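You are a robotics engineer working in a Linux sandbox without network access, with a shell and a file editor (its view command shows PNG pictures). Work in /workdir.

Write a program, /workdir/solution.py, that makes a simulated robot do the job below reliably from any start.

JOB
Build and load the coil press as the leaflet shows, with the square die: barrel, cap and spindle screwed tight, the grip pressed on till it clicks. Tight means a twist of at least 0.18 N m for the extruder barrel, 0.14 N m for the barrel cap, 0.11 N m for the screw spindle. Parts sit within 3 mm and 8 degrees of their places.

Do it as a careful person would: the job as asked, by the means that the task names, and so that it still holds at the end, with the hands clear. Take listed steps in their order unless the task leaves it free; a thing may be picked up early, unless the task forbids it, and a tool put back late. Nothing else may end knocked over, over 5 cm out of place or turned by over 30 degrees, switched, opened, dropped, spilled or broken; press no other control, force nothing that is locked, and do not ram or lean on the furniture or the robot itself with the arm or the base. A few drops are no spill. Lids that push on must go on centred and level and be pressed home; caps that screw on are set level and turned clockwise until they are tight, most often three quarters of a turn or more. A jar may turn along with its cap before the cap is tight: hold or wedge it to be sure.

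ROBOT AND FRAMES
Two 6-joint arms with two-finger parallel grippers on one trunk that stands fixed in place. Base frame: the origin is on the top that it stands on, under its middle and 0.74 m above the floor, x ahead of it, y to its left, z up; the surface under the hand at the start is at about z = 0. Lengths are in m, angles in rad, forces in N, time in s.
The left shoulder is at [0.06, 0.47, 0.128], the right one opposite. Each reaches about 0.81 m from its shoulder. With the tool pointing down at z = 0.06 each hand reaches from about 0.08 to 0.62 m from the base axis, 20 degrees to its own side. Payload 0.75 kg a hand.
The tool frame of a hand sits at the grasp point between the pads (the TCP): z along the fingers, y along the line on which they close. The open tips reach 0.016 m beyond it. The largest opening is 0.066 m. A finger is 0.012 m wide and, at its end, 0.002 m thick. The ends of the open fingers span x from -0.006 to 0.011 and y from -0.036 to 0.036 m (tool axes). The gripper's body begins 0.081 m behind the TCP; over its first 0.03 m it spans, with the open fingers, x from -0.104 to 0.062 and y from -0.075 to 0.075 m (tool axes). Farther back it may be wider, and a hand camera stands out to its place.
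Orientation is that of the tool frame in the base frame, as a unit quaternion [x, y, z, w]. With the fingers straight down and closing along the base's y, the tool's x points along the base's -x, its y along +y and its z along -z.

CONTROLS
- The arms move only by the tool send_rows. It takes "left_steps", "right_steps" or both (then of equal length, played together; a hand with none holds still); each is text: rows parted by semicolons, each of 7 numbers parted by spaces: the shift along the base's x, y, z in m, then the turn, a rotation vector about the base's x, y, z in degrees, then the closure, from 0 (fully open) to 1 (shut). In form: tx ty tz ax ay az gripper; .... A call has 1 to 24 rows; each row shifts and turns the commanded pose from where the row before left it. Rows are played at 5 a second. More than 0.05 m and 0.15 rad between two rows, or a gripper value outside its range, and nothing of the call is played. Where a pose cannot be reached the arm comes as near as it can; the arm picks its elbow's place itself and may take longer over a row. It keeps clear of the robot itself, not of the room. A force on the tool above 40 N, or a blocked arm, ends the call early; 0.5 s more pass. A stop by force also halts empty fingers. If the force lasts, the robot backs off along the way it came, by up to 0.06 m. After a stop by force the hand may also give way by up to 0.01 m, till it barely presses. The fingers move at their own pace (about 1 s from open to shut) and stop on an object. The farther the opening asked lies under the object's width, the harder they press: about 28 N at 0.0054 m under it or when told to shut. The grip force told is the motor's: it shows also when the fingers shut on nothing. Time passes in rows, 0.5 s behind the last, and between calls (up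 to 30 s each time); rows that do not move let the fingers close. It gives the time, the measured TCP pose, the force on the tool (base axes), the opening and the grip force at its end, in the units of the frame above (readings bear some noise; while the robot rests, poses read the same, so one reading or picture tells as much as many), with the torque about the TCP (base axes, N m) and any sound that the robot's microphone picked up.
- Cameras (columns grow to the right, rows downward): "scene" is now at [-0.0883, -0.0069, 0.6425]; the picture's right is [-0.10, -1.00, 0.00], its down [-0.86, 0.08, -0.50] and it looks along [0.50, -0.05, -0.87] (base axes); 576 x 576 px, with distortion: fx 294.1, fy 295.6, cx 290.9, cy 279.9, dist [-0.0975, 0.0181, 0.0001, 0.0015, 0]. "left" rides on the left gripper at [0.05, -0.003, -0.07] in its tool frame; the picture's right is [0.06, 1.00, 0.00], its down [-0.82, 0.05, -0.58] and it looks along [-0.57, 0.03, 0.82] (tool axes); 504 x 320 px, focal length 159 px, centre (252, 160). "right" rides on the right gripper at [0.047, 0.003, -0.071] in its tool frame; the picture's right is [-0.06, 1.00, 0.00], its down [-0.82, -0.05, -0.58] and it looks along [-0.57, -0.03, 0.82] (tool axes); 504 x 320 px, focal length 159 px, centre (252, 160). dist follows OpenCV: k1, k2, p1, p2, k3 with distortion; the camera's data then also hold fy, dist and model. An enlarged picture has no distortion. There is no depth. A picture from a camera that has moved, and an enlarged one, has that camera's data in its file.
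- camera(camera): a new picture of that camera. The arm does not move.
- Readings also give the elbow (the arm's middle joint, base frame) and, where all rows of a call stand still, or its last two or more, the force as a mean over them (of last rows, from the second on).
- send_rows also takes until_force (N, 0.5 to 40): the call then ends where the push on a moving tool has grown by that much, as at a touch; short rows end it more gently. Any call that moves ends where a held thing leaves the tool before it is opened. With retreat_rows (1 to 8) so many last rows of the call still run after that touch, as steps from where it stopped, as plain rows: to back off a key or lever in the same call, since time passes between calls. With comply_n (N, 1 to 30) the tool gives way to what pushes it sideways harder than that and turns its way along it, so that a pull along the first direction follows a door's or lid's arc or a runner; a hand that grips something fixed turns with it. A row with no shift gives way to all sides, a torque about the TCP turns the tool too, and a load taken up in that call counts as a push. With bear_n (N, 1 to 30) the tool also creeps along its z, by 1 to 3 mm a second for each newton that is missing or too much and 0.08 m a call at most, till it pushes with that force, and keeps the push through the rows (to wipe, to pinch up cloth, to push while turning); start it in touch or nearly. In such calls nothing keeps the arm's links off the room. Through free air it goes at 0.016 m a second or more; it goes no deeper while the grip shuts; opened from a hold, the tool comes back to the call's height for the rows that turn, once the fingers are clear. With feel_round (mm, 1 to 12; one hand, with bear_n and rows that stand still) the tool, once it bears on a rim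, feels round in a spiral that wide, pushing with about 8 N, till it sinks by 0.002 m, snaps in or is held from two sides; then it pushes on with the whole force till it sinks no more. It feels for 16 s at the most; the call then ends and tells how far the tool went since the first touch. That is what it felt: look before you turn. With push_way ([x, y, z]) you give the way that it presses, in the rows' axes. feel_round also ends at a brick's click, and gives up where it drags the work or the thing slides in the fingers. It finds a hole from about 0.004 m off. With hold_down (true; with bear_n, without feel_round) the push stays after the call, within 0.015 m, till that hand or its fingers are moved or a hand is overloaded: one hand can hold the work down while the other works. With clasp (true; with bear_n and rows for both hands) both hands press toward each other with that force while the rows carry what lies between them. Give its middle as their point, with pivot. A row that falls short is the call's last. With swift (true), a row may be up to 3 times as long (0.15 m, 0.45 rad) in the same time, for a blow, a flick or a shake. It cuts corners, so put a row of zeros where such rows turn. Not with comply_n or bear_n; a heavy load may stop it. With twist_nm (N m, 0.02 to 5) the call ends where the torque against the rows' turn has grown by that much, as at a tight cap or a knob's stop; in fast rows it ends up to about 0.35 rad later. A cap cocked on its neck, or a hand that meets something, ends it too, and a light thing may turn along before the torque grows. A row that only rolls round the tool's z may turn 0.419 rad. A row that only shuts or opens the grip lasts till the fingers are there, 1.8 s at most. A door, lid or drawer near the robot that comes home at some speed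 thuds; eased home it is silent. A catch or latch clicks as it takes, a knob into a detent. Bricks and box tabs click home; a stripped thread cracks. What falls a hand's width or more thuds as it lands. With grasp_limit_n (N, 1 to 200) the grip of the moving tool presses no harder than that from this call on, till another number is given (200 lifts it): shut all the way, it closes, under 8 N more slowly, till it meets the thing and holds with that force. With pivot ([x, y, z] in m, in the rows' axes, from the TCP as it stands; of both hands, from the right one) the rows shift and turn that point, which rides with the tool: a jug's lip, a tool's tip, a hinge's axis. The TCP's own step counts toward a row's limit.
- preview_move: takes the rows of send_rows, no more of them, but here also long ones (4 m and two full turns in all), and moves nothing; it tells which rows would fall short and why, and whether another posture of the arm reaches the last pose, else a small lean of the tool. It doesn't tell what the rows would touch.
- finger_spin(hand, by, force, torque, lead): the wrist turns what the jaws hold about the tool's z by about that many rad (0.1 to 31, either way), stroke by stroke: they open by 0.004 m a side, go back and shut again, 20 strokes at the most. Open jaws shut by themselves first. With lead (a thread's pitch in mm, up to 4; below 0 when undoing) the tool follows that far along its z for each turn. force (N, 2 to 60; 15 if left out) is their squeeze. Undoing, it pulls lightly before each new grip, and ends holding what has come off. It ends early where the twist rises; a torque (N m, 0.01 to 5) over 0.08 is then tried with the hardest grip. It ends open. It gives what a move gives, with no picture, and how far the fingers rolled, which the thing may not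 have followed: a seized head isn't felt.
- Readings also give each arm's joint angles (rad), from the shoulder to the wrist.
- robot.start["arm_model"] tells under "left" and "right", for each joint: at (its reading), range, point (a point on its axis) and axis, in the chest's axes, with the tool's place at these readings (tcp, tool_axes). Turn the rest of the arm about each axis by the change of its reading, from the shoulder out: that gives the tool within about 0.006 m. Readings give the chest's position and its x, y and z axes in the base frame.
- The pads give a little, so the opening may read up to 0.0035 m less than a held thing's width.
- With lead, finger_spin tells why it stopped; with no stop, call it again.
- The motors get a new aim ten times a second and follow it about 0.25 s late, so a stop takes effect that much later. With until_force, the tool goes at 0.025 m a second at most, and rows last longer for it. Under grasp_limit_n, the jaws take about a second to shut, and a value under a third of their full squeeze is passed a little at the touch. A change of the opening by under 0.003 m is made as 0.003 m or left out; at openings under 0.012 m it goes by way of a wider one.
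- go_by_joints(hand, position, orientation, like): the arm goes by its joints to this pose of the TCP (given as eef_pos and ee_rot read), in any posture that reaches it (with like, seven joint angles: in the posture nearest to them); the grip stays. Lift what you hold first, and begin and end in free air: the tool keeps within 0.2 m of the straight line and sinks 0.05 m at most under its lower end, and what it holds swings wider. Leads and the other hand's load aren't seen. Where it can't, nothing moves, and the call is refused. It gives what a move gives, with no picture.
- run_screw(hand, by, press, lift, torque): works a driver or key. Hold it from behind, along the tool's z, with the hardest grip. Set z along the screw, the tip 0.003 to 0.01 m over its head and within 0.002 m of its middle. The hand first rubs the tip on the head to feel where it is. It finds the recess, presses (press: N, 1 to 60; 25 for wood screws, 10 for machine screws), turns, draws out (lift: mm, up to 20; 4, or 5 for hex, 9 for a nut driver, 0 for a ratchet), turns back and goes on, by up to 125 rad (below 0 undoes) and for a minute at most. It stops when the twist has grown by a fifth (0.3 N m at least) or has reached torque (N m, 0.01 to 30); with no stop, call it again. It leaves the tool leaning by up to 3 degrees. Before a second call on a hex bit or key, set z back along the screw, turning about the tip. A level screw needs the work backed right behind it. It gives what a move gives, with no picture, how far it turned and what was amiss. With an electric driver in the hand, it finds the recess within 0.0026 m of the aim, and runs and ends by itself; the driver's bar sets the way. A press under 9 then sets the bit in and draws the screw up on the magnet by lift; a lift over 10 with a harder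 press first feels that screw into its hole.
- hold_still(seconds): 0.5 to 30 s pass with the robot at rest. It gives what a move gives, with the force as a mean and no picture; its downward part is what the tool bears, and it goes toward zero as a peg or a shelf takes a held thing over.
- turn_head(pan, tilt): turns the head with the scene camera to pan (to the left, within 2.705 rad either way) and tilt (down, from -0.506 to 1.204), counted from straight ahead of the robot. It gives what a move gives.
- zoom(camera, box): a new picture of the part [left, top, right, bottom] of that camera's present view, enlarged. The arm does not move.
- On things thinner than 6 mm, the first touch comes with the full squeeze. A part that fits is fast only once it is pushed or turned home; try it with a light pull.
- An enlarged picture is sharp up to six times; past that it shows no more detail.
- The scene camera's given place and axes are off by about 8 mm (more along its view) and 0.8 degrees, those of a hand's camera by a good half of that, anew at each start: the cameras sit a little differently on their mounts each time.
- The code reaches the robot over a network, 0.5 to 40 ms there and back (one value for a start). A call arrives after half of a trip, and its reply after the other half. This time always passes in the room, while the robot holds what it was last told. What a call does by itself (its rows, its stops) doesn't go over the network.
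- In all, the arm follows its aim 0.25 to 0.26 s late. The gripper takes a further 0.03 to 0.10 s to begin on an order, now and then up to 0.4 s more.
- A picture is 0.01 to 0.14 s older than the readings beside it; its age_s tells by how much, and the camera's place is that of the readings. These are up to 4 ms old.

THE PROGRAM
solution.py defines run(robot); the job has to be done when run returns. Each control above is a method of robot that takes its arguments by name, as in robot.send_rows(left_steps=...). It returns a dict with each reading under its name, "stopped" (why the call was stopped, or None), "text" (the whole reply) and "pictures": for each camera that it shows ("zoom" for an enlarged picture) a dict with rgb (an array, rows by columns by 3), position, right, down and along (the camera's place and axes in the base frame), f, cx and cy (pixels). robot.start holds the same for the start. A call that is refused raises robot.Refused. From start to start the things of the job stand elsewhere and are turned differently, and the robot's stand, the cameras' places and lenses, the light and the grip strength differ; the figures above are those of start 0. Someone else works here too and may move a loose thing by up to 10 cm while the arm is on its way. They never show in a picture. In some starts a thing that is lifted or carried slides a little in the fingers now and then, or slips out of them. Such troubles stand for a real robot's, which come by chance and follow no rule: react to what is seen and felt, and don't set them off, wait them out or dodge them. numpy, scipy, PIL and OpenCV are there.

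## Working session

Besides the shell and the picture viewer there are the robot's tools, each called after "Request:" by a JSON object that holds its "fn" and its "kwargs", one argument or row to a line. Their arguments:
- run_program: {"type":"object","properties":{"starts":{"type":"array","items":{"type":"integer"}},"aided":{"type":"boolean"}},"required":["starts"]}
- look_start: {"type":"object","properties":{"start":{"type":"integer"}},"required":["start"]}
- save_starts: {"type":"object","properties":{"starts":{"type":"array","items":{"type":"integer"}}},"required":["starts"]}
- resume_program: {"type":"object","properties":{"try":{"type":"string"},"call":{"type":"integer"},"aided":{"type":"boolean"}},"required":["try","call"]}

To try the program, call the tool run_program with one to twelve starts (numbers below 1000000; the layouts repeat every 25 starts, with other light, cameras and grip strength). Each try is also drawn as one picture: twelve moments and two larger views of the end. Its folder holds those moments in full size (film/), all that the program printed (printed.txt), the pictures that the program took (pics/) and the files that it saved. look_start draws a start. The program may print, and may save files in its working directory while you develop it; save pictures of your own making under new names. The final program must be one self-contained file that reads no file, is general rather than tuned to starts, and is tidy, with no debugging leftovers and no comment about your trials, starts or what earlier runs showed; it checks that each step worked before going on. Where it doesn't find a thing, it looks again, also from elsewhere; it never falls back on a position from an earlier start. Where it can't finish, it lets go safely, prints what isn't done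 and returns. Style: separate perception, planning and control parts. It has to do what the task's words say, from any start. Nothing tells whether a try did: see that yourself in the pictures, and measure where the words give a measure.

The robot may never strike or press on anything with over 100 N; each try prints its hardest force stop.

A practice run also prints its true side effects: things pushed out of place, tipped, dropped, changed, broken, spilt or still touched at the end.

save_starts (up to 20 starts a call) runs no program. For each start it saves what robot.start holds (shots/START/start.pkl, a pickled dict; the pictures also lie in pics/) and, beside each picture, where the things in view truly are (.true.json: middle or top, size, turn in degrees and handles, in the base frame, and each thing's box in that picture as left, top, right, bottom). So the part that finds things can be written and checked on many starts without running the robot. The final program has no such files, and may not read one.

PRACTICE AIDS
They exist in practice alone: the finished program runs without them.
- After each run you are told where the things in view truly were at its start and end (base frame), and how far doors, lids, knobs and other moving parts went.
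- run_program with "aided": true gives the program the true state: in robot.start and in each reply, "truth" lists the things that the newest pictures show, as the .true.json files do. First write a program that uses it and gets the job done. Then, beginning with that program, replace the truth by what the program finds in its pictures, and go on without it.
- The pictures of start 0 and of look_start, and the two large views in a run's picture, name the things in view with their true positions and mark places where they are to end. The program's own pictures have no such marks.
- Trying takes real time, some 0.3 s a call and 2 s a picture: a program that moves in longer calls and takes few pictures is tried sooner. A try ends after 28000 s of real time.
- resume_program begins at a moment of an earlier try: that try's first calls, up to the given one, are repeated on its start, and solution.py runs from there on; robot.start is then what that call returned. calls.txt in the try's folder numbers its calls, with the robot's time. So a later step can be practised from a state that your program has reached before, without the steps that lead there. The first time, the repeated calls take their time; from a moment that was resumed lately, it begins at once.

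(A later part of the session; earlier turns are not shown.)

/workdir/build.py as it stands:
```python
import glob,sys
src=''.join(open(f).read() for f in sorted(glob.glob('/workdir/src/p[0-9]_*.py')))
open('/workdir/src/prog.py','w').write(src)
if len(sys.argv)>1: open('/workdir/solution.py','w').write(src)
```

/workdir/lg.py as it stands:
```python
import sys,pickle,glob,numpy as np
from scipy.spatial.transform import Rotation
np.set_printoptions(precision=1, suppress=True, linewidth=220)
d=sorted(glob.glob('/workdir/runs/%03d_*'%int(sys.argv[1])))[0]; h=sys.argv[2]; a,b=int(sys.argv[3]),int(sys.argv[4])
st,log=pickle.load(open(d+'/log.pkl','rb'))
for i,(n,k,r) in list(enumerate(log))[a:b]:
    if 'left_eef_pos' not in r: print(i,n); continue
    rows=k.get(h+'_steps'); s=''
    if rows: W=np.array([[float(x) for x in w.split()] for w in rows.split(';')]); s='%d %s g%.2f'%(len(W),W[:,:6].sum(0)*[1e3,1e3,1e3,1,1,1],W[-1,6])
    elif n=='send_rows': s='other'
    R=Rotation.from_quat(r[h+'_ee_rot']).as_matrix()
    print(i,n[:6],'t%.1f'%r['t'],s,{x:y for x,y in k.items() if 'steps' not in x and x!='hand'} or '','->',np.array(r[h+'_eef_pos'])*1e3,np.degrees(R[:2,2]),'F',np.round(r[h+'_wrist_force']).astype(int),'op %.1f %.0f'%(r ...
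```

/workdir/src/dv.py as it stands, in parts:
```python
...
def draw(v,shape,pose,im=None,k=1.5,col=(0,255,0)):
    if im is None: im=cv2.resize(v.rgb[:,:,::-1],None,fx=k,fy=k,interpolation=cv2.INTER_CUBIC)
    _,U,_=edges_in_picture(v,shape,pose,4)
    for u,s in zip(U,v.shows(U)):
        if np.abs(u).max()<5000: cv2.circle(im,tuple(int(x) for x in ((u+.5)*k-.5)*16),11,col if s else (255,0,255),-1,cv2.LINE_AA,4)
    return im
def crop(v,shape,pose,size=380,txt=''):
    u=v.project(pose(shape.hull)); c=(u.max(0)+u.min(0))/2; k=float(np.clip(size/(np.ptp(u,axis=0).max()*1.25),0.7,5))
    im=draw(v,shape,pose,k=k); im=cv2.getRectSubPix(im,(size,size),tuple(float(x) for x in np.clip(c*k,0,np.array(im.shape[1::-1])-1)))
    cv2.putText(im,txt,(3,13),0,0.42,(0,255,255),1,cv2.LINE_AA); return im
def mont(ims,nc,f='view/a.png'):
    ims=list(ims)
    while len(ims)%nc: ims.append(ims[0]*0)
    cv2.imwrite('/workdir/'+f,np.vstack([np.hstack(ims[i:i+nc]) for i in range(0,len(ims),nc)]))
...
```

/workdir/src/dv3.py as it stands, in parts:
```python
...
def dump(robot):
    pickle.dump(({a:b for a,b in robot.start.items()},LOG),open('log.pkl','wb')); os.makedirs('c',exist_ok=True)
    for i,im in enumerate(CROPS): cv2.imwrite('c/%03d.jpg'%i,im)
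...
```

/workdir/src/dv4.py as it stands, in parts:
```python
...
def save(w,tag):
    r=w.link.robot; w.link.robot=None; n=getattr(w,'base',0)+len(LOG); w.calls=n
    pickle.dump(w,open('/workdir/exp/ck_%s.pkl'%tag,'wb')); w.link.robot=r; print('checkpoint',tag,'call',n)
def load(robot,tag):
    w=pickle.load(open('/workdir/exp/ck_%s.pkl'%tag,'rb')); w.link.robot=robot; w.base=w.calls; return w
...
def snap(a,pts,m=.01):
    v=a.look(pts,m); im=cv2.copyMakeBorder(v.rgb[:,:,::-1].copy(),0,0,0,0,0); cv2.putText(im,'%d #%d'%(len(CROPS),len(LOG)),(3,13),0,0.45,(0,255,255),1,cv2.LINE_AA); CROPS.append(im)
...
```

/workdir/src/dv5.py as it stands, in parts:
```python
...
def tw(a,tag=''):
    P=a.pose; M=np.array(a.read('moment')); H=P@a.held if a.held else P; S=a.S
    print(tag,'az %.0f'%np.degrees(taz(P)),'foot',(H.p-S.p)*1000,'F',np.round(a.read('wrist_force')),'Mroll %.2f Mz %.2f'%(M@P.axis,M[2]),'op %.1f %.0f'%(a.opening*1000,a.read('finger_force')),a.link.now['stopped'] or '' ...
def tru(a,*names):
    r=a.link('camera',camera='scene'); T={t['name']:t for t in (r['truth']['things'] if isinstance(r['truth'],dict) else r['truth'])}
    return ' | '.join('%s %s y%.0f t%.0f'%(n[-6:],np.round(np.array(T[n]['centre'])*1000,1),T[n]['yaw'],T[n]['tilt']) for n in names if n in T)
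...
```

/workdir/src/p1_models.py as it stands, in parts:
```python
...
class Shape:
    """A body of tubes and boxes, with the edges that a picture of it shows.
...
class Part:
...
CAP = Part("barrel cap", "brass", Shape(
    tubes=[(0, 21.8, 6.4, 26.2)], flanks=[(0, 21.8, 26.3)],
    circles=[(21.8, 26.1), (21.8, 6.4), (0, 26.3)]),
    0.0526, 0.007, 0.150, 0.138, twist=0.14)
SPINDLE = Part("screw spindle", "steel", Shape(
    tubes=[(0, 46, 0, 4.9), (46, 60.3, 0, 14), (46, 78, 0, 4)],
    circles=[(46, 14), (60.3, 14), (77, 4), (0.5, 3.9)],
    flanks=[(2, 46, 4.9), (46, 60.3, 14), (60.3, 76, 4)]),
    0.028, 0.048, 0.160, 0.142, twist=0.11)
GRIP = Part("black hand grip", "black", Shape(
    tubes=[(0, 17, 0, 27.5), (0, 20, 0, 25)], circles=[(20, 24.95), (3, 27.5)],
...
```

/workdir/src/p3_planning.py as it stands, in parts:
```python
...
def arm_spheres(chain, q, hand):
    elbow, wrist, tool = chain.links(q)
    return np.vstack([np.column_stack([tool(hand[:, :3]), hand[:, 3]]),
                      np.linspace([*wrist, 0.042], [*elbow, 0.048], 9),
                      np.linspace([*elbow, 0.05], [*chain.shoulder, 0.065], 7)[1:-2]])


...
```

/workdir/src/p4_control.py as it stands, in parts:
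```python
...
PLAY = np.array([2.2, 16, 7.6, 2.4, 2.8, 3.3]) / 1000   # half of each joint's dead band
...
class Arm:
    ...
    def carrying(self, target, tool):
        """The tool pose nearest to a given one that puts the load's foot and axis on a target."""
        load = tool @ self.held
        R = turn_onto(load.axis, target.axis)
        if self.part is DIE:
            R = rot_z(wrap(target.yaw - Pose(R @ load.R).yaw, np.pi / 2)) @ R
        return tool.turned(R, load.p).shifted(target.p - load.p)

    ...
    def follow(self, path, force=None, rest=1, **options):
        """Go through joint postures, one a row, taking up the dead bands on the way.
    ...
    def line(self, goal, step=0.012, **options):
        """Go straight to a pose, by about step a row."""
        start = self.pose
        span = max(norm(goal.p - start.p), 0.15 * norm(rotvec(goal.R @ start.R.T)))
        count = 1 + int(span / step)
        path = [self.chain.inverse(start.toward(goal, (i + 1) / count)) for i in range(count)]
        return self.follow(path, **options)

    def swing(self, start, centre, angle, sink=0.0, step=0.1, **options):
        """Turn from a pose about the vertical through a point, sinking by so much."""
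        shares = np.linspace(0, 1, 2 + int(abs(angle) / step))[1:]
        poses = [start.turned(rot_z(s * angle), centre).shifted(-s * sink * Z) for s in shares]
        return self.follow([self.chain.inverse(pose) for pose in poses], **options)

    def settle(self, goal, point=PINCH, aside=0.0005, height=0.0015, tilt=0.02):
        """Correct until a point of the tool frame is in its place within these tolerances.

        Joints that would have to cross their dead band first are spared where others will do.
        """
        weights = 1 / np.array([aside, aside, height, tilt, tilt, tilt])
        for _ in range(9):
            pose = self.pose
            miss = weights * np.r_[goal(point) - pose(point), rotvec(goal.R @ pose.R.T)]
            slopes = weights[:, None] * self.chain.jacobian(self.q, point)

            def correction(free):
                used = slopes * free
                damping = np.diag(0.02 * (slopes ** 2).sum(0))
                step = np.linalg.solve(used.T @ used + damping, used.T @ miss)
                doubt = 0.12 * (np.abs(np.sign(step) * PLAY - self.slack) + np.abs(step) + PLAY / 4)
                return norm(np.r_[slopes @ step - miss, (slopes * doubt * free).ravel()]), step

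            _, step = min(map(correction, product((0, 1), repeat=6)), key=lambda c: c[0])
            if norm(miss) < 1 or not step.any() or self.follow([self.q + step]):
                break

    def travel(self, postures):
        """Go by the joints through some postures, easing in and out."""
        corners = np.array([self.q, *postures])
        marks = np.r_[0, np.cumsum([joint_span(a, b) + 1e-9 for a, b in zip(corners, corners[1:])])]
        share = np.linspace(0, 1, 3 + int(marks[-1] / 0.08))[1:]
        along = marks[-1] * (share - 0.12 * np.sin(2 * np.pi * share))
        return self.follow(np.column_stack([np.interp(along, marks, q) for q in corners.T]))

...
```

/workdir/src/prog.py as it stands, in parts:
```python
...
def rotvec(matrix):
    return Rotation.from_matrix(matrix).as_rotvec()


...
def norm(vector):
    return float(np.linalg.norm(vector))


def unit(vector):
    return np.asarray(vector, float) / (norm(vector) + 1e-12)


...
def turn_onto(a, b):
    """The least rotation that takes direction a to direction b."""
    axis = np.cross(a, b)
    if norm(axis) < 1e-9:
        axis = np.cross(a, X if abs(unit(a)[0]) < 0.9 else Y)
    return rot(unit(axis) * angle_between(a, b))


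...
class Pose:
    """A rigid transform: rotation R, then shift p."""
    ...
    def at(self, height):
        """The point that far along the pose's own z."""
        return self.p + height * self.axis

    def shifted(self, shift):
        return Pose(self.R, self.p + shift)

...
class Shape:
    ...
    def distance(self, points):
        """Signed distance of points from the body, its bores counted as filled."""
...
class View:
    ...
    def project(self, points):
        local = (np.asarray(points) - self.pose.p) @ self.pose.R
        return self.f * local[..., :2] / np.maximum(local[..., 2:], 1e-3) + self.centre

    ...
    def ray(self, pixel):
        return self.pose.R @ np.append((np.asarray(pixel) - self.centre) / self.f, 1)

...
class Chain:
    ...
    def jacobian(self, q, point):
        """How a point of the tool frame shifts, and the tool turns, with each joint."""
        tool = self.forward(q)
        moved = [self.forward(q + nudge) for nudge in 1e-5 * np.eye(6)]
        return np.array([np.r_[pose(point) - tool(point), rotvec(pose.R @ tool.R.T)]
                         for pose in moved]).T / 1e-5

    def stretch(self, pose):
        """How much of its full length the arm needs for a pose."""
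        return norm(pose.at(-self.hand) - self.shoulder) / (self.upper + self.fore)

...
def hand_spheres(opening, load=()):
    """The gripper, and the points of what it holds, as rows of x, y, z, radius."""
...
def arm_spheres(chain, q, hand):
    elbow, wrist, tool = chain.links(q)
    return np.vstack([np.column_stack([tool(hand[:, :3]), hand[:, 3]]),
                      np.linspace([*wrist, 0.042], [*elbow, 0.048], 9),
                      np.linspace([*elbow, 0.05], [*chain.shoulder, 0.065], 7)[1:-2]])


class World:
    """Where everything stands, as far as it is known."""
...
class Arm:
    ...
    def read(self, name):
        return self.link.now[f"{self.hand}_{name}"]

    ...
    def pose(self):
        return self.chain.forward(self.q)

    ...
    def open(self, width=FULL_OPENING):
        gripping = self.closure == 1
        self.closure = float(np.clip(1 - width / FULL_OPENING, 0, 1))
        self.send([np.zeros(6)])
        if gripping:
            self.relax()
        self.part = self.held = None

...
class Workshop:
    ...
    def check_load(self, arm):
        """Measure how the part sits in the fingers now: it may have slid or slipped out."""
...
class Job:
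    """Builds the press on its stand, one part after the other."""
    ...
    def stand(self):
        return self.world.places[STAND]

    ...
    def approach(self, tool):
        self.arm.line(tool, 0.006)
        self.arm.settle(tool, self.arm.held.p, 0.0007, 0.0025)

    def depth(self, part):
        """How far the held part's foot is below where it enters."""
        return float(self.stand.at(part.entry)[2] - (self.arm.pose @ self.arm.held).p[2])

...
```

View /workdir/view/a.png

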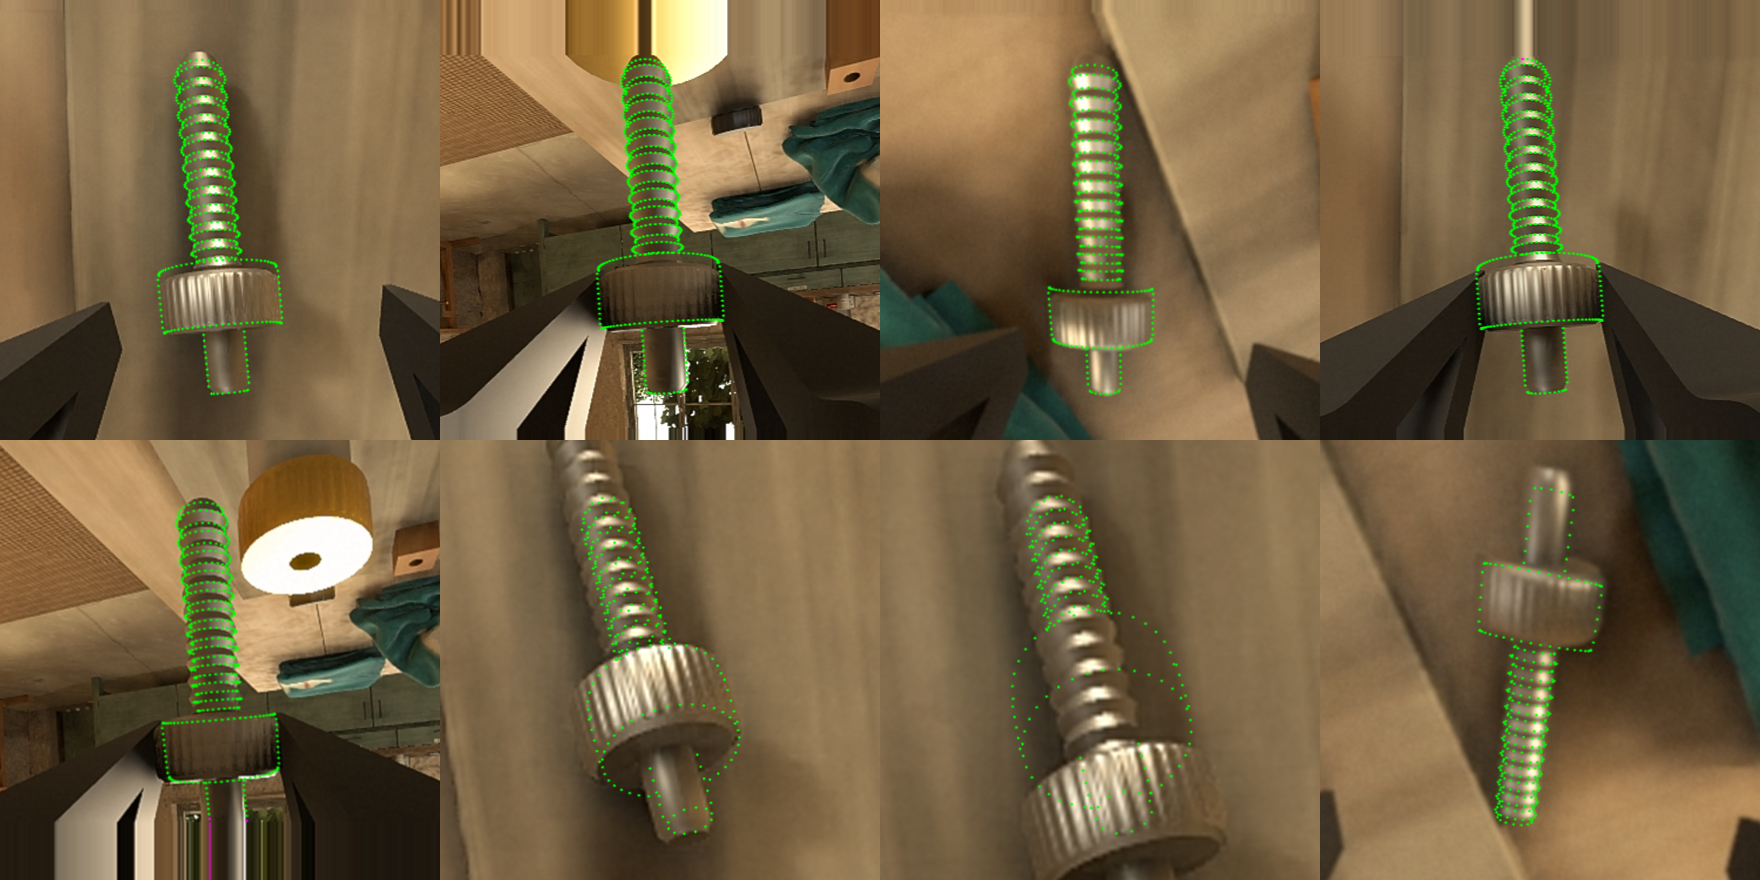

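```bash
cd /workdir && ls runs/037_start0 runs/037_start0/film; python - <<'E'
import json,glob
for f in sorted(glob.glob('/workdir/runs/037_start0/pics/*scene*.json')):
    print(f,list(json.load(open(f)).keys()))
f=glob.glob('/workdir/shots/0/**/*scene*.true.json',recursive=True)[0]
for t in json.load(open(f))['things']:
    if 'leaflet' in t['name'] or 'shirt' in t['name'] or 'towel' in t['name']: print(t)
E
python lg.py 37 left 0 45 | grep -v other | cut -c1-170
```

```text
runs/037_start0:
c
calls.txt
film
film.png
log.pkl
pics
printed.txt
solution.py

runs/037_start0/film:
00_958s.png
01_1009s.png
02_1063s.png
03_1119s.png
04_1173s.png
05_1239s.png
06_1239s.png
07_1296s.png
08_1342s.png
09_1344s.png
10_1346s.png
11_1346s.png
/workdir/runs/037_start0/pics/842_scene.json ['position', 'right', 'down', 'along', 'f', 'cx', 'cy', 'fy', 'dist', 'model', 'age_s']
/workdir/runs/037_start0/pics/887_scene.json ['position', 'right', 'down', 'along', 'f', 'cx', 'cy', 'fy', 'dist', 'model', 'age_s']
/workdir/runs/037_start0/pics/917_scene.json ['position', 'right', 'down', 'along', 'f', 'cx', 'cy', 'fy', 'dist', 'model', 'age_s']
/workdir/runs/037_start0/pics/919_scene.json ['position', 'right', 'down', 'along', 'f', 'cx', 'cy', 'fy', 'dist', 'model', 'age_s']
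/workdir/runs/037_start0/pics/921_scene.json ['position', 'right', 'down', 'along', 'f', 'cx', 'cy', 'fy', 'dist', 'model', 'age_s']
{'name': 'coil press leaflet', 'centre': [0.207, -0.02, 0.133], 'size': [0.42, 0.193, 0.265], 'yaw': 91.0, 'tilt': 0, 'foot_top_z': [0.0, 0.265], 'box': [152, 254, 416, 355]}
{'name': 'teal t-shirt', 'centre': [0.382, 0.415, 0.035], 'corners': [[0.491, 0.346, 0.003], [0.372, 0.528, 0.01], [0.274, 0.474, 0.004], [0.36, 0.325, 0.012]], 'top_z': 0.129, 'own_corners': [[0.462, 0.409, 0.002], [0.383, 0.389, 0.001], [0.364, 0.513, 0.001], [0.442, 0.342, 0.003]], 'lies_open': 0.18, 'neck': [0.289, 0.467, 0.002], 'box': [81, 224, 158, 298]}
{'name': 'blue towel', 'centre': [0.323, -0.541, 0.019], 'corners': [[0.439, -0.614, 0.005], [0.427, -0.51, 0.011], [0.216, -0.476, 0.002], [0.255, -0.625, 0.012]], 'top_z': 0.059, 'own_corners': [[0.266, -0.623, 0.001], [0.216, -0.476, 0.002], [0.312, -0.466, 0.029], [0.437, -0.581, 0.001]], 'lies_open': 0.25, 'box': [443, 210, 510, 289]}
2 send_r t1176.4 1 [0. 0. 0. 0. 0. 0.] g0.00  -> [293.5 580.8 286.6] [ 2.4 -2.4] F [-3 -1 -3] op 65.5 0 
5 send_r t1191.0 24 [ 174.5 -290.  -188.5   -0.     2.1  -48.7] g0.00  -> [463.1 293.3  95.8] [-3.  -1.9] F [-15   7  -1] op 65.5 0 
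6 send_r t1192.1 3 [-1.1 -8.7 -5.3  0.   0.  -1.1] g0.00  -> [463.6 284.9  90.7] [-2.7 -2. ] F [-9  5  1] op 65.5 0 
7 zoom
8 send_r t1194.9 1 [0. 0. 0. 0. 0. 0.] g0.27  -> [464.  284.5  90.7] [-2.6 -1.9] F [-8  5  0] op 47.7 0 
9 send_r t1200.3 24 [-31.7  14.4  20.6  -4.9  15.9 106.5] g0.27  -> [433.6 295.4 102. ] [ -5.7 -11. ] F [16 -6  0] op 47.7 0 
10 send_r t1205.0 21 [  1.9   1.3 -43.5   0.7  20.6  65.4] g0.27  -> [432.8 297.8  70.9] [ -7.3 -15.7] F [-8  2  2] op 47.7 0 
11 zoom
12 send_r t1206.7 5 [ -4.4   2.5 -42.3   0.7   2.    0.7] g0.27  -> [432.2 300.5  30.5] [ -9.  -15.1] F [ 2 -2  5] op 47.7 0 
13 send_r t1207.6 2 [ 1.  -1.4 -0.8 -0.4 -0.3  0.5] g0.27  -> [433.4 300.   27.9] [ -8.2 -15.5] F [ 5 -2  5] op 47.7 0 
14 send_r t1208.6 2 [-1.3 -0.6  0.9 -0.7  0.5 -0.2] g0.27  -> [432.8 298.6  28.4] [ -8.4 -16.2] F [ 4 -2  3] op 47.7 0 
15 send_r t1209.5 2 [ 5.5 -0.1  4.4  0.2 -0.7  0. ] g0.27  -> [432.8 299.2  30.1] [ -8.8 -16.1] F [-14   2  -1] op 47.7 0 
16 send_r t1210.6 1 [0. 0. 0. 0. 0. 0.] g1.00 {'grasp_limit_n': 200} -> [433.2 299.9  30.3] [ -8.7 -16. ] F [-11   2   0] op 27.0 28 
17 send_r t1212.1 5 [-0.2 -2.6 52.3 -0.  -2.3 -0.5] g1.00  -> [432.9 298.7  65.9] [ -8.6 -15.4] F [ -3   1 -10] op 27.0 28 
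18 zoom
19 zoom
20 send_r t1217.9 24 [ -2.1 -70.7  33.8   1.2 -22.9 -84.4] g1.00  -> [433.  228.3 115.2] [-2.9 -8.5] F [-15   9  -5] op 27.0 28 
21 send_r t1223.2 24 [ -19.8 -145.9   15.6   16.5  -25.  -135. ] g1.00  -> [414.7  82.3 130.1] [11.  -1.5] F [-14  18  -7] op 27.0 27 
22 send_r t1226.3 12 [  1.8 -33.  -52.5   5.2  -1.8 -17.3] g1.00  -> [414.   48.5  76.1] [11.9 -0.2] F [-11  16  -3] op 27.0 28 
23 zoom
24 zoom
25 send_r t1228.4 6 [ -3.7   1.3 -26.   19.5   0.9   3.9] g1.00  -> [412.1  50.2  50.3] [10.6 19.1] F [-18  28  -4] op 27.0 28 
26 send_r t1229.9 5 [ -1.8   0.  -11.8   0.3  -0.    0.4] g1.00  -> [412.6  48.8  44.9] [10.9 19. ] F [ 3 -3  5] op 27.0 28 
27 send_r t1230.8 1 [0. 0. 0. 0. 0. 0.] g0.36  -> [412.   49.3  40.5] [10.8 19.4] F [  7 -10   5] op 42.2 0 
28 send_r t1232.4 5 [-1.7 -5.8 47.9 -0.4 -0.4 -0.7] g0.36  -> [410.6  41.6  89.6] [11.4 18.9] F [-17  28  -4] op 42.2 0 
30 send_r t1238.9 24 [ 54.4 407.5 168.5 -16.8  -2.3  67.7] g0.36  -> [468.4 445.4 249.9] [-3.5  7. ] F [20 -2  9] op 42.2 0 
31 send_r t1243.4 20 [-168.8  134.8   21.9   -8.5   -5.6   45.7] g0.36  -> [297.9 584.5 280.5] [ 1.7 -2.4] F [11  5  9] op 42.2 0 
34 zoom
35 send_r t1262.5 1 [0. 0. 0. 0. 0. 0.] g0.00  -> [296.3 583.9 280. ] [ 1.7 -2.4] F [ 2  1 -1] op 65.9 0 
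38 send_r t1278.8 24 [ 182.  -291.7 -109.3    8.6   -5.5  -52.6] g0.00  -> [474.5 296.2 169.5] [8.2 2.9] F [-15   8  -5] op 65.9 0 
39 send_r t1282.7 17 [ -70.6 -217.1  -78.7    0.9   -5.1  -28.1] g0.00  -> [405.4  79.7  89.1] [13.7 -1.8] F [-12  15  -1] op 65.9 0 
40 zoom
41 send_r t1291.8 24 [  8.1 408.3 149.7  -5.4   9.3  55.2] g0.00  -> [421.3 481.  235.8] [3.2 1.7] F [16 -1  4] op 65.9 0 
42 send_r t1295.7 17 [-120.5   97.6   40.6   -5.1    2.1   24.8] g0.00  -> [298.8 580.9 282.1] [ 1.5 -2.5] F [7 2 3] op 65.9 0 
43 camera
```

View /workdir/runs/037_start0/film.png

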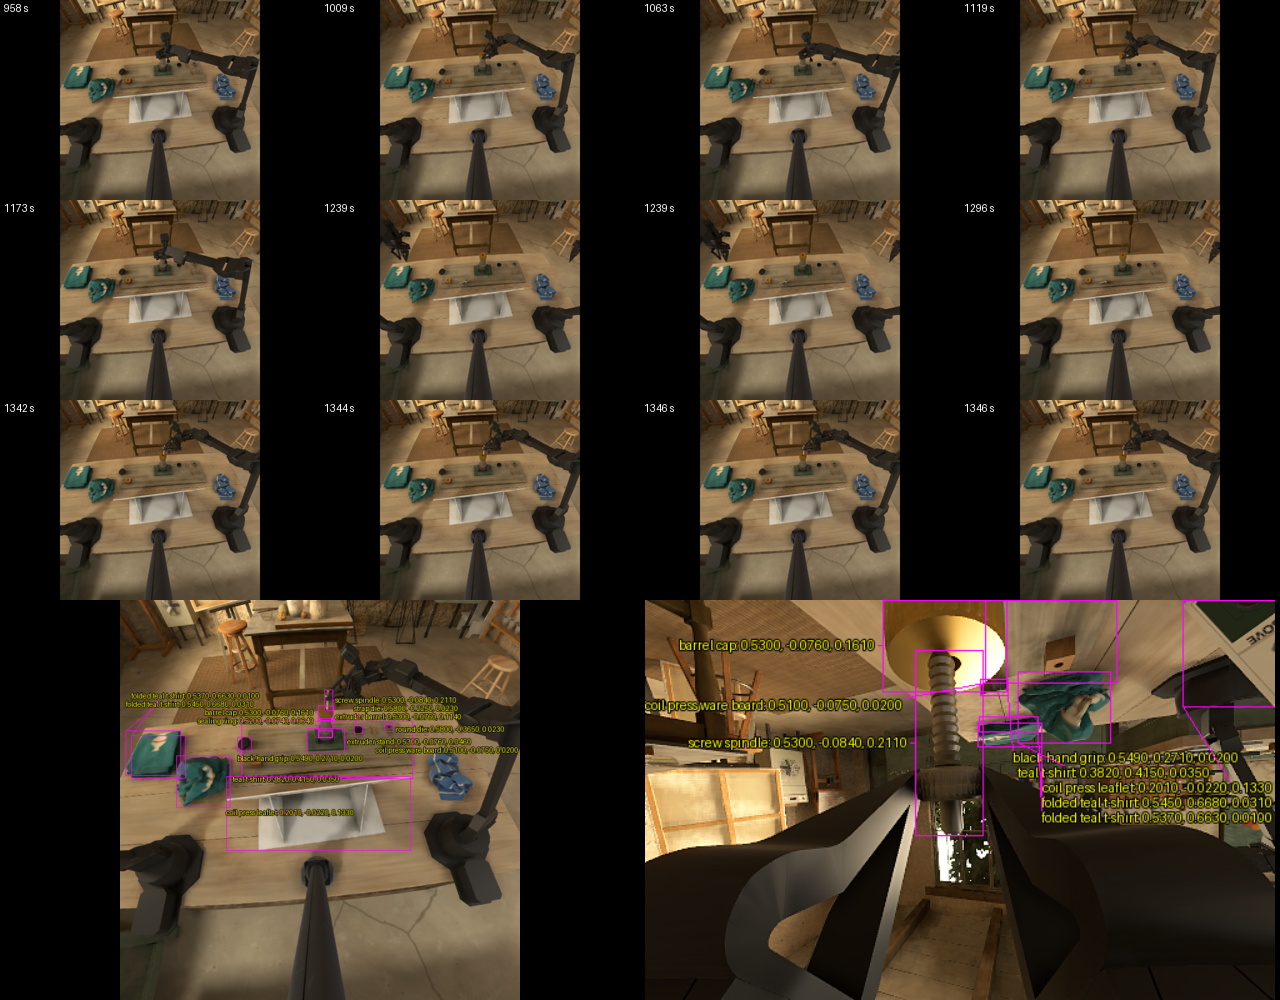

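```bash
cd /workdir && cat > exp/g3.py <<'E'
import sys; sys.path.insert(0,'/workdir/src')
from dv5 import *
w=load(None,'cap1'); st,log=pickle.load(open('/workdir/runs/037_start0/log.pkl','rb'))
W=World(); W.places[LEAFLET]=w.world.places[LEAFLET]
for i,(n,k,r) in enumerate(log):
    if 'left_eef_pos' not in r: continue
    w.link.now=r; o=[]
    for a in w.arms:
        sp=arm_spheres(a.chain,a.q,hand_spheres(a.opening)); P=W.places[LEAFLET]
        d=LEAFLET.shape.distance(P.inv(sp[:,:3]))-sp[:,3]; j=d.argmin()
        if d[j]<.045: o.append('%s %.0f sph %d/%d %s st%.2f'%(a.hand,d[j]*1000,j,len(d),sp[j],a.chain.stretch(a.pose)))
    if o: print(i,*o)
P='/workdir/runs/037_start0/pics/'
ims=[cv2.resize(cv2.imread(P+n+'_scene.png')[230:370,140:440],None,fx=2.5,fy=2.5) for n in ('842','887','917')]
cv2.imwrite('/workdir/view/a.png',np.vstack([ims[0],cv2.absdiff(ims[0],ims[1])*3,cv2.absdiff(ims[1],ims[2])*3]))
E
python exp/g3.py
```

```text
25 left 8 sph 163/169 [0.23 0.2  0.25 0.05] st0.97
26 left 7 sph 163/169 [0.23 0.2  0.25 0.05] st0.97
27 left 6 sph 163/169 [0.23 0.2  0.24 0.05] st0.97
28 left -1 sph 164/169 [0.21 0.22 0.24 0.05] st0.99
29 left -2 sph 164/169 [0.21 0.22 0.24 0.05] st0.99
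33 right 38 sph 68/169 [ 0.31 -0.07  0.1   0.  ] st0.81
35 right 39 sph 68/169 [ 0.31 -0.07  0.1   0.  ] st0.81
46 right 34 sph 68/169 [ 0.3  -0.06  0.1   0.  ] st0.82
47 right 34 sph 68/169 [ 0.3  -0.06  0.1   0.  ] st0.82
49 right 34 sph 68/169 [ 0.3  -0.06  0.1   0.  ] st0.82
50 right 19 sph 164/169 [ 0.2  -0.27  0.3   0.05] st0.93
52 right 23 sph 164/169 [ 0.21 -0.27  0.3   0.05] st0.90
53 right 24 sph 165/169 [ 0.19 -0.3   0.27  0.05] st0.90
54 right 24 sph 165/169 [ 0.19 -0.3   0.27  0.05] st0.90
55 right 24 sph 165/169 [ 0.19 -0.3   0.27  0.05] st0.90
56 right 24 sph 165/169 [ 0.19 -0.3   0.27  0.05] st0.90
57 right 23 sph 165/169 [ 0.19 -0.3   0.27  0.05] st0.90
58 right 23 sph 164/169 [ 0.21 -0.27  0.3   0.05] st0.90
59 right 23 sph 164/169 [ 0.21 -0.27  0.3   0.05] st0.90
60 right 26 sph 165/169 [ 0.18 -0.3   0.28  0.05] st0.91
```

View /workdir/view/a.png

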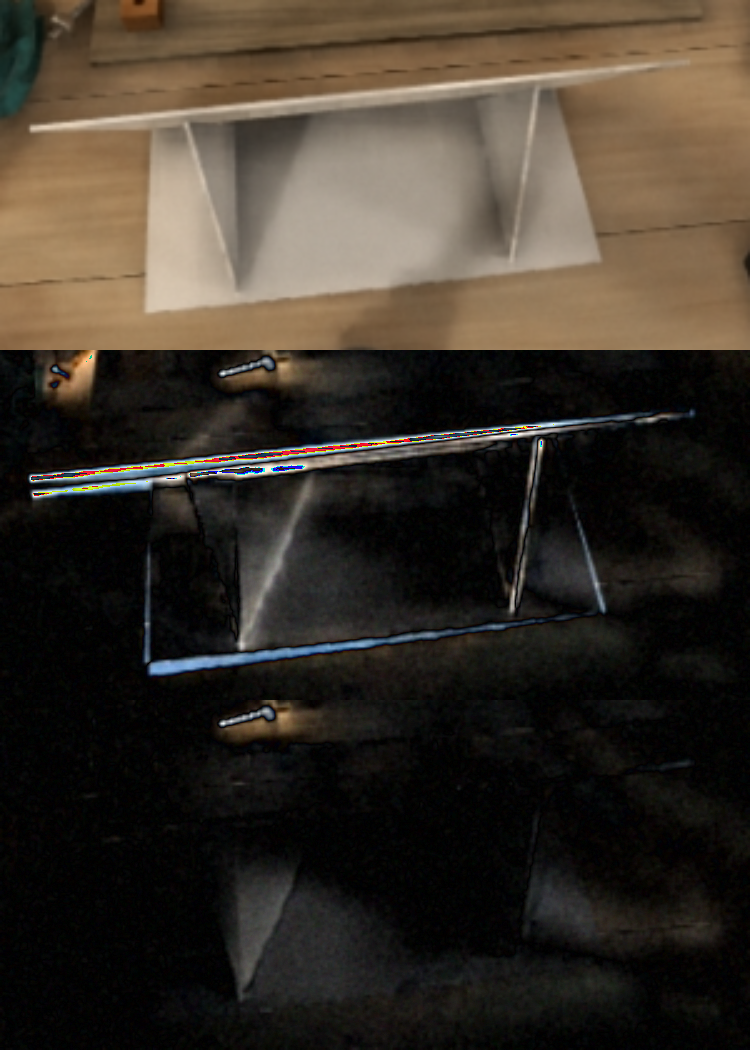

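```bash
cd /workdir && python - <<'E'
import re
s=open('src/p1_models.py').read()
a=s.index('SPINDLE = Part('); b=s.index('GRIP = Part(')
s=s[:a]+'''SPINDLE = Part("screw spindle", "steel", Shape(
    tubes=[(0, 4, 0, 2.4), (3, 50, 0, 5.4), (50, 64, 0, 13.7), (50, 78, 0, 4.7)],
    circles=[(0, 2.5), (3.3, 4.9), (50.4, 13.7), (63.6, 13.7), (77.7, 4.2)],
    flanks=[(5, 48, 5.6), (51, 63, 14), (64, 76.5, 4.9)]),
    0.028, 0.052, 0.160, 0.142, twist=0.11)
'''+s[b:]
s=s.replace("tubes=[(0, 21.8, 6.4, 26.2)]","tubes=[(0, 21.8, 6.4, 26.2)]")
open('src/p1_models.py','w').write(s)
s=open('src/p3_planning.py').read()
s=s.replace("np.linspace([*wrist, 0.042], [*elbow, 0.048], 9),\n                      np.linspace([*elbow, 0.05], [*chain.shoulder, 0.065], 7)[1:-2]","np.linspace([*wrist, 0.045], [*elbow, 0.068], 9),\n                      np.linspace([*elbow, 0.068], [*chain.shoulder, 0.068], 7)[1:-2]")
open('src/p3_planning.py','w').write(s)
E
python build.py; cat > exp/g4.py <<'E'
import sys; sys.path.insert(0,'/workdir/src')
from dv5 import *
V,_=pickle.load(open('/workdir/exp/g2.pkl','rb')); sh=SPINDLE.shape; Ps=[];S=[]
for v in V:
    best=None
    for d in (.085,.10,.12,.14,.17):
        c=v.pose.p+unit(v.ray(v.size/2))*d; g=[Pose(turn_onto(Z,ax),c-ax*.04) for a in np.r_[np.arange(-.4,.41,.1)+np.pi/2,np.arange(-.4,.41,.2)-np.pi/2] for e in (-.9,-.6,-.3,0,.3,.6,.9) for ax in [unit(v.pose.R@[np.cos(a),np.sin(a),e])]]
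        s=dv3._locate(v,sh,None,g,.04,keep=6)
        if not best or s.score>best.score: best=s
    Ps.append(best.pose); S.append('%.2f'%best.edges); print(S[-1],best.pose.at(.057)*1000,best.pose.axis)
mont([crop(v,sh,p,440,t) for v,p,t in zip(V,Ps,S)],4)
E
python exp/g4.py
```

```text
0.64 [411.59  61.78  25.04] [ 0.09 -0.96  0.25]
0.65 [529.39 -88.94 244.25] [-0.01  0.02  1.  ]
0.53 [440.25 292.46  12.68] [-0.87  0.47  0.14]
0.65 [413.52  60.7   58.76] [ 0.11 -0.97  0.22]
0.65 [ 549.53 -153.29  251.87] [0.01 0.08 1.  ]
0.68 [409.17  65.42  21.73] [ 0.13 -0.98  0.14]
0.68 [408.49  61.81  27.99] [ 0.06 -0.95  0.31]
0.67 [419.14 285.07 -17.75] [-0.89  0.45 -0.  ]
```

View /workdir/view/a.png

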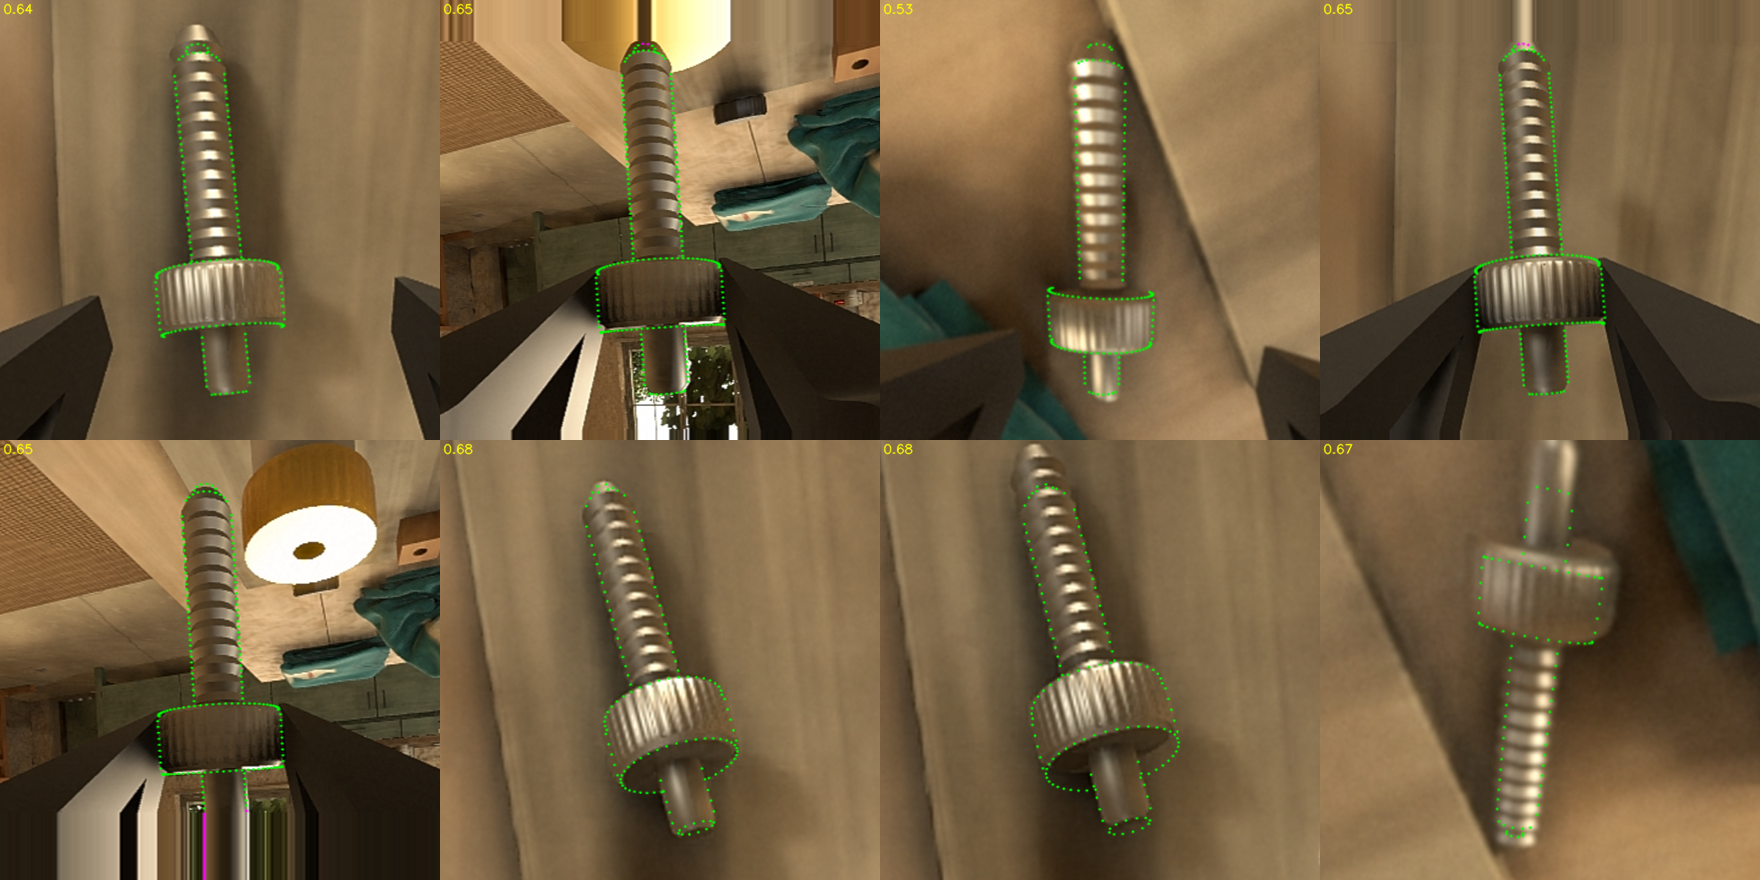

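```bash
cd /workdir && cat > exp/g5.py <<'E'
import sys; sys.path.insert(0,'/workdir/src')
from dv5 import *
V,_=pickle.load(open('/workdir/exp/g2.pkl','rb'))
D=[(V[0],0,190,[(97,152),(101,188),(105,227),(108,265),(111,302),(115,339),(119,375),(122,412),(126,448),(129,484),(132,519)],[(207,147),(209,184),(212,222),(215,260),(218,297),(222,334),(225,370),(228,406),(232,442),(236,478),(239,513)],(151,93)),
(V[1],390,170,[(525,68),(527,110),(530,153),(533,196),(536,238),(539,281),(542,325),(545,369),(547,412),(549,456),(552,500)],[(650,66),(653,108),(656,150),(659,193),(661,236),(664,279),(667,322),(670,366),(673,409),(678,452),(681,495)],None)]
ims=[]
for v,X0,x0,Lf,Rt,tip in D:
    px=lambda p:(np.array(p,float)-[X0,0]+.5)/3-.5+[x0,0]
    Lf,Rt=px(Lf),px(Rt); c=v.pose.p+unit(v.ray(Lf[0]))*.1; ax=unit(v.pose.p+unit(v.ray(Lf[-1]))*.1-c)
    def res(x):
        a=unit(x[3:6]); C=x[:3]+np.outer(np.arange(11)*.004,a); n=np.cross(a,C-v.pose.p); n/=np.linalg.norm(n,axis=1,keepdims=True)
        A,B=v.project(C+n*.006),v.project(C-n*.006)
        if A[0,0]>B[0,0]: A,B=B,A
        return np.r_[(A-Lf).ravel(),(B-Rt).ravel(),norm(x[3:6])-1]
    f=least_squares(res,np.r_[c,ax],x_scale=[.001]*3+[.01]*3); a=unit(f.x[3:6]); print('rms',np.sqrt((f.fun**2).mean()),f.x[:3]*1000,a)
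    P=Pose(turn_onto(Z,a),f.x[:3]-a*.006); k=3
    im=cv2.resize(v.rgb[:,:,::-1],None,fx=k,fy=k,interpolation=cv2.INTER_CUBIC)
    sh=Shape(tubes=[(0,4,0,2.4),(3,50,0,4.8),(50,64,0,13.7),(50,78,0,4.7)],circles=[(0,2.5),(4,4.9),(6,6),(46,6),(50,13),(51,14),(63,14),(64,13),(76.5,5),(78,3.5)],flanks=[(51,63,14),(64,76.5,5)])
    im=draw(v,sh,P,im,k); ims.append(im[:,x0*3-60:x0*3+480])
mont(ims,2)
E
python exp/g5.py
```

```text
rms 0.19729146224281838 [405.85 114.62  15.78] [ 0.11 -0.98  0.16]
rms 0.5161939457182846 [530.   -89.83 190.77] [0.   0.06 1.  ]
```

View /workdir/view/a.png

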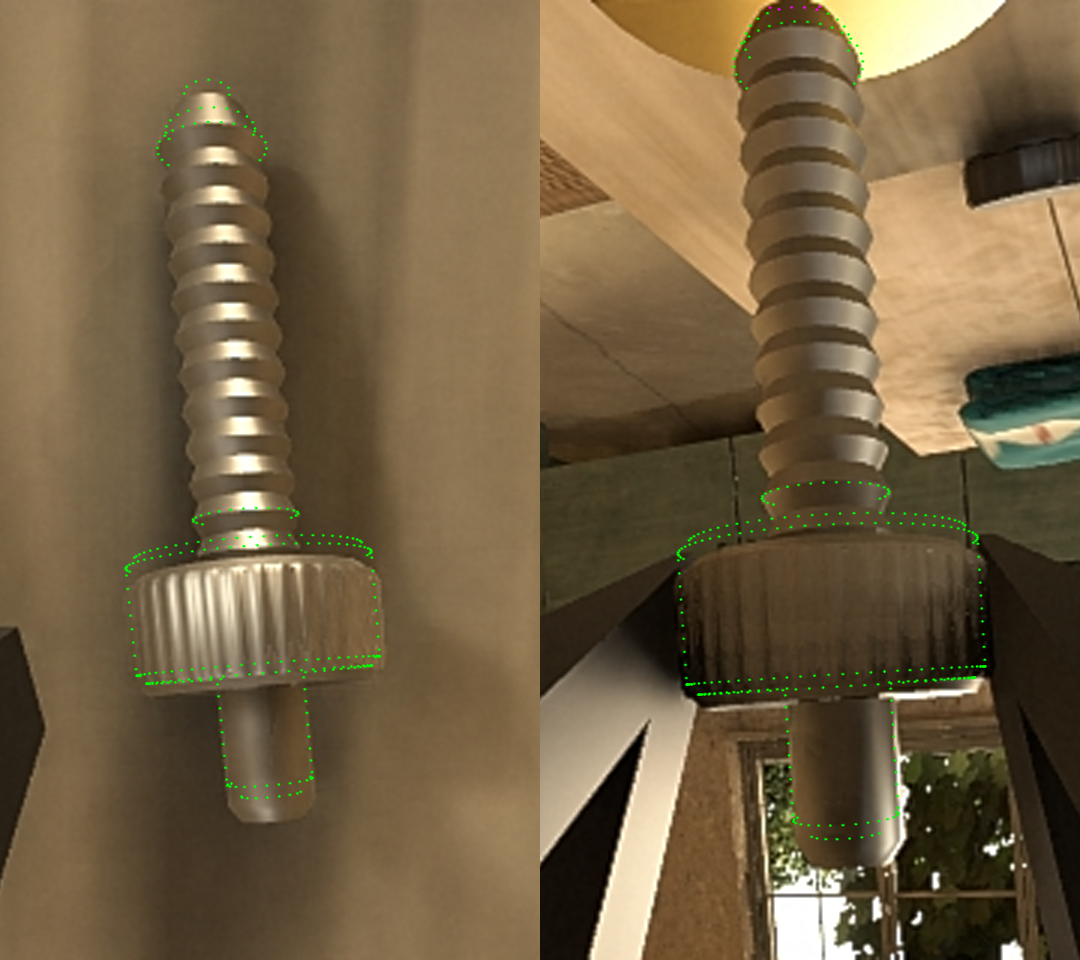

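```bash
cd /workdir && python - <<'E'
s=open('src/p1_models.py').read()
a=s.index('SPINDLE = Part('); b=s.index('GRIP = Part(')
s=s[:a]+'''SPINDLE = Part("screw spindle", "steel", Shape(
    tubes=[(0, 4, 0, 2.6), (3, 49, 0, 5.3), (49, 63, 0, 13.7), (49, 78, 0, 4.8)],
    circles=[(0, 2.7), (49.4, 13.6), (62.6, 13.6), (77.7, 4.2)],
    flanks=[(4, 47, 5.5), (50, 62, 14), (63, 76.5, 5)]),
    0.028, 0.051, 0.160, 0.142, twist=0.11)
'''+s[b:]
open('src/p1_models.py','w').write(s)
s=open('src/p4_control.py').read()
old=s[s.index("        weights = 1 / np.array([aside"):s.index("    def travel(self, postures)")]
new='''        weights, stalled = 1 / np.array([aside, aside, height, tilt, tilt, tilt]), []
        for _ in range(9):
            q, pose = self.q, self.pose
            miss = weights * np.r_[goal(point) - pose(point), rotvec(goal.R @ pose.R.T)]
            slopes = weights[:, None] * self.chain.jacobian(q, point)

            def correction(free):
                used = slopes * free
                damping = np.diag(0.02 * (slopes ** 2).sum(0))
                step = np.linalg.solve(used.T @ used + damping, used.T @ miss)
                doubt = 0.12 * (np.abs(np.sign(step) * PLAY - self.slack) + np.abs(step) + PLAY / 4)
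                return norm(np.r_[slopes @ step - miss, (slopes * doubt * free).ravel()]), step

            _, step = min(map(correction, product((0, 1), repeat=6)), key=lambda c: c[0])
            if norm(miss) < 1 or not step.any() or self.follow([q + step]):
                break
            if norm(slopes @ (self.q - q)) > 0.25 * norm(slopes @ step):
                stalled = []
            elif np.abs(sum(stalled := [*stalled, step])).max() > 0.012:    # something is in the way
                self.slack = self.slack + sum(stalled)
                break

'''
s=s.replace(old,new)
open('src/p4_control.py','w').write(s)
E
python build.py; python exp/g4.py; cat > solution.py <<'E'
import sys; sys.path.insert(0,'/workdir/src')
from dv5 import *
def run(robot):
  try:
    w=load(robot,'spover'); L,a=w.arms; job=Job(w,a); a.S=job.stand
    a.held=a.held@Pose(p=(0,0,-.004))
    w.check_load(a); w.check_load(a); print(tru(a,SPINDLE.name,CAP.name),(a.pose@a.held).at(.039)*1000,job.stand.p*1000)
    tool=a.carrying(Pose(p=job.stand.at(SPINDLE.entry)),a.pose)
    job.approach(tool.shifted(.004*Z)); snap(a,job.stand.at(.16)[None],.03)
    for d in (0,.004,.008,.012):
        a.line(tool.shifted(-d*Z),.002,force=-1*Z); tw(a); print(tru(a,SPINDLE.name,CAP.name))
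    snap(a,job.stand.at(.16)[None],.03)
    a.swing(tool.shifted(-(job.depth(SPINDLE)+.002)*Z),job.stand.p,-1,force=-3*Z); tw(a); print(tru(a,SPINDLE.name,CAP.name))
    save(w,'spdown')
  finally: dump(robot)
E
```

```text
0.69 [411.88  61.35  23.48] [ 0.1  -0.98  0.19]
0.66 [528.35 -90.92 246.48] [-0.03 -0.    1.  ]
0.61 [435.92 291.8    8.92] [-0.86  0.44  0.24]
0.65 [413.93  60.17  56.89] [ 0.13 -0.98  0.14]
0.66 [ 548.94 -154.21  253.75] [-0.02  0.03  1.  ]
0.73 [408.64  63.81  23.74] [ 0.13 -0.98  0.13]
0.71 [409.42  63.6   24.51] [ 0.13 -0.98  0.15]
0.62 [417.47 285.71 -20.7 ] [-0.87  0.41 -0.28]
```

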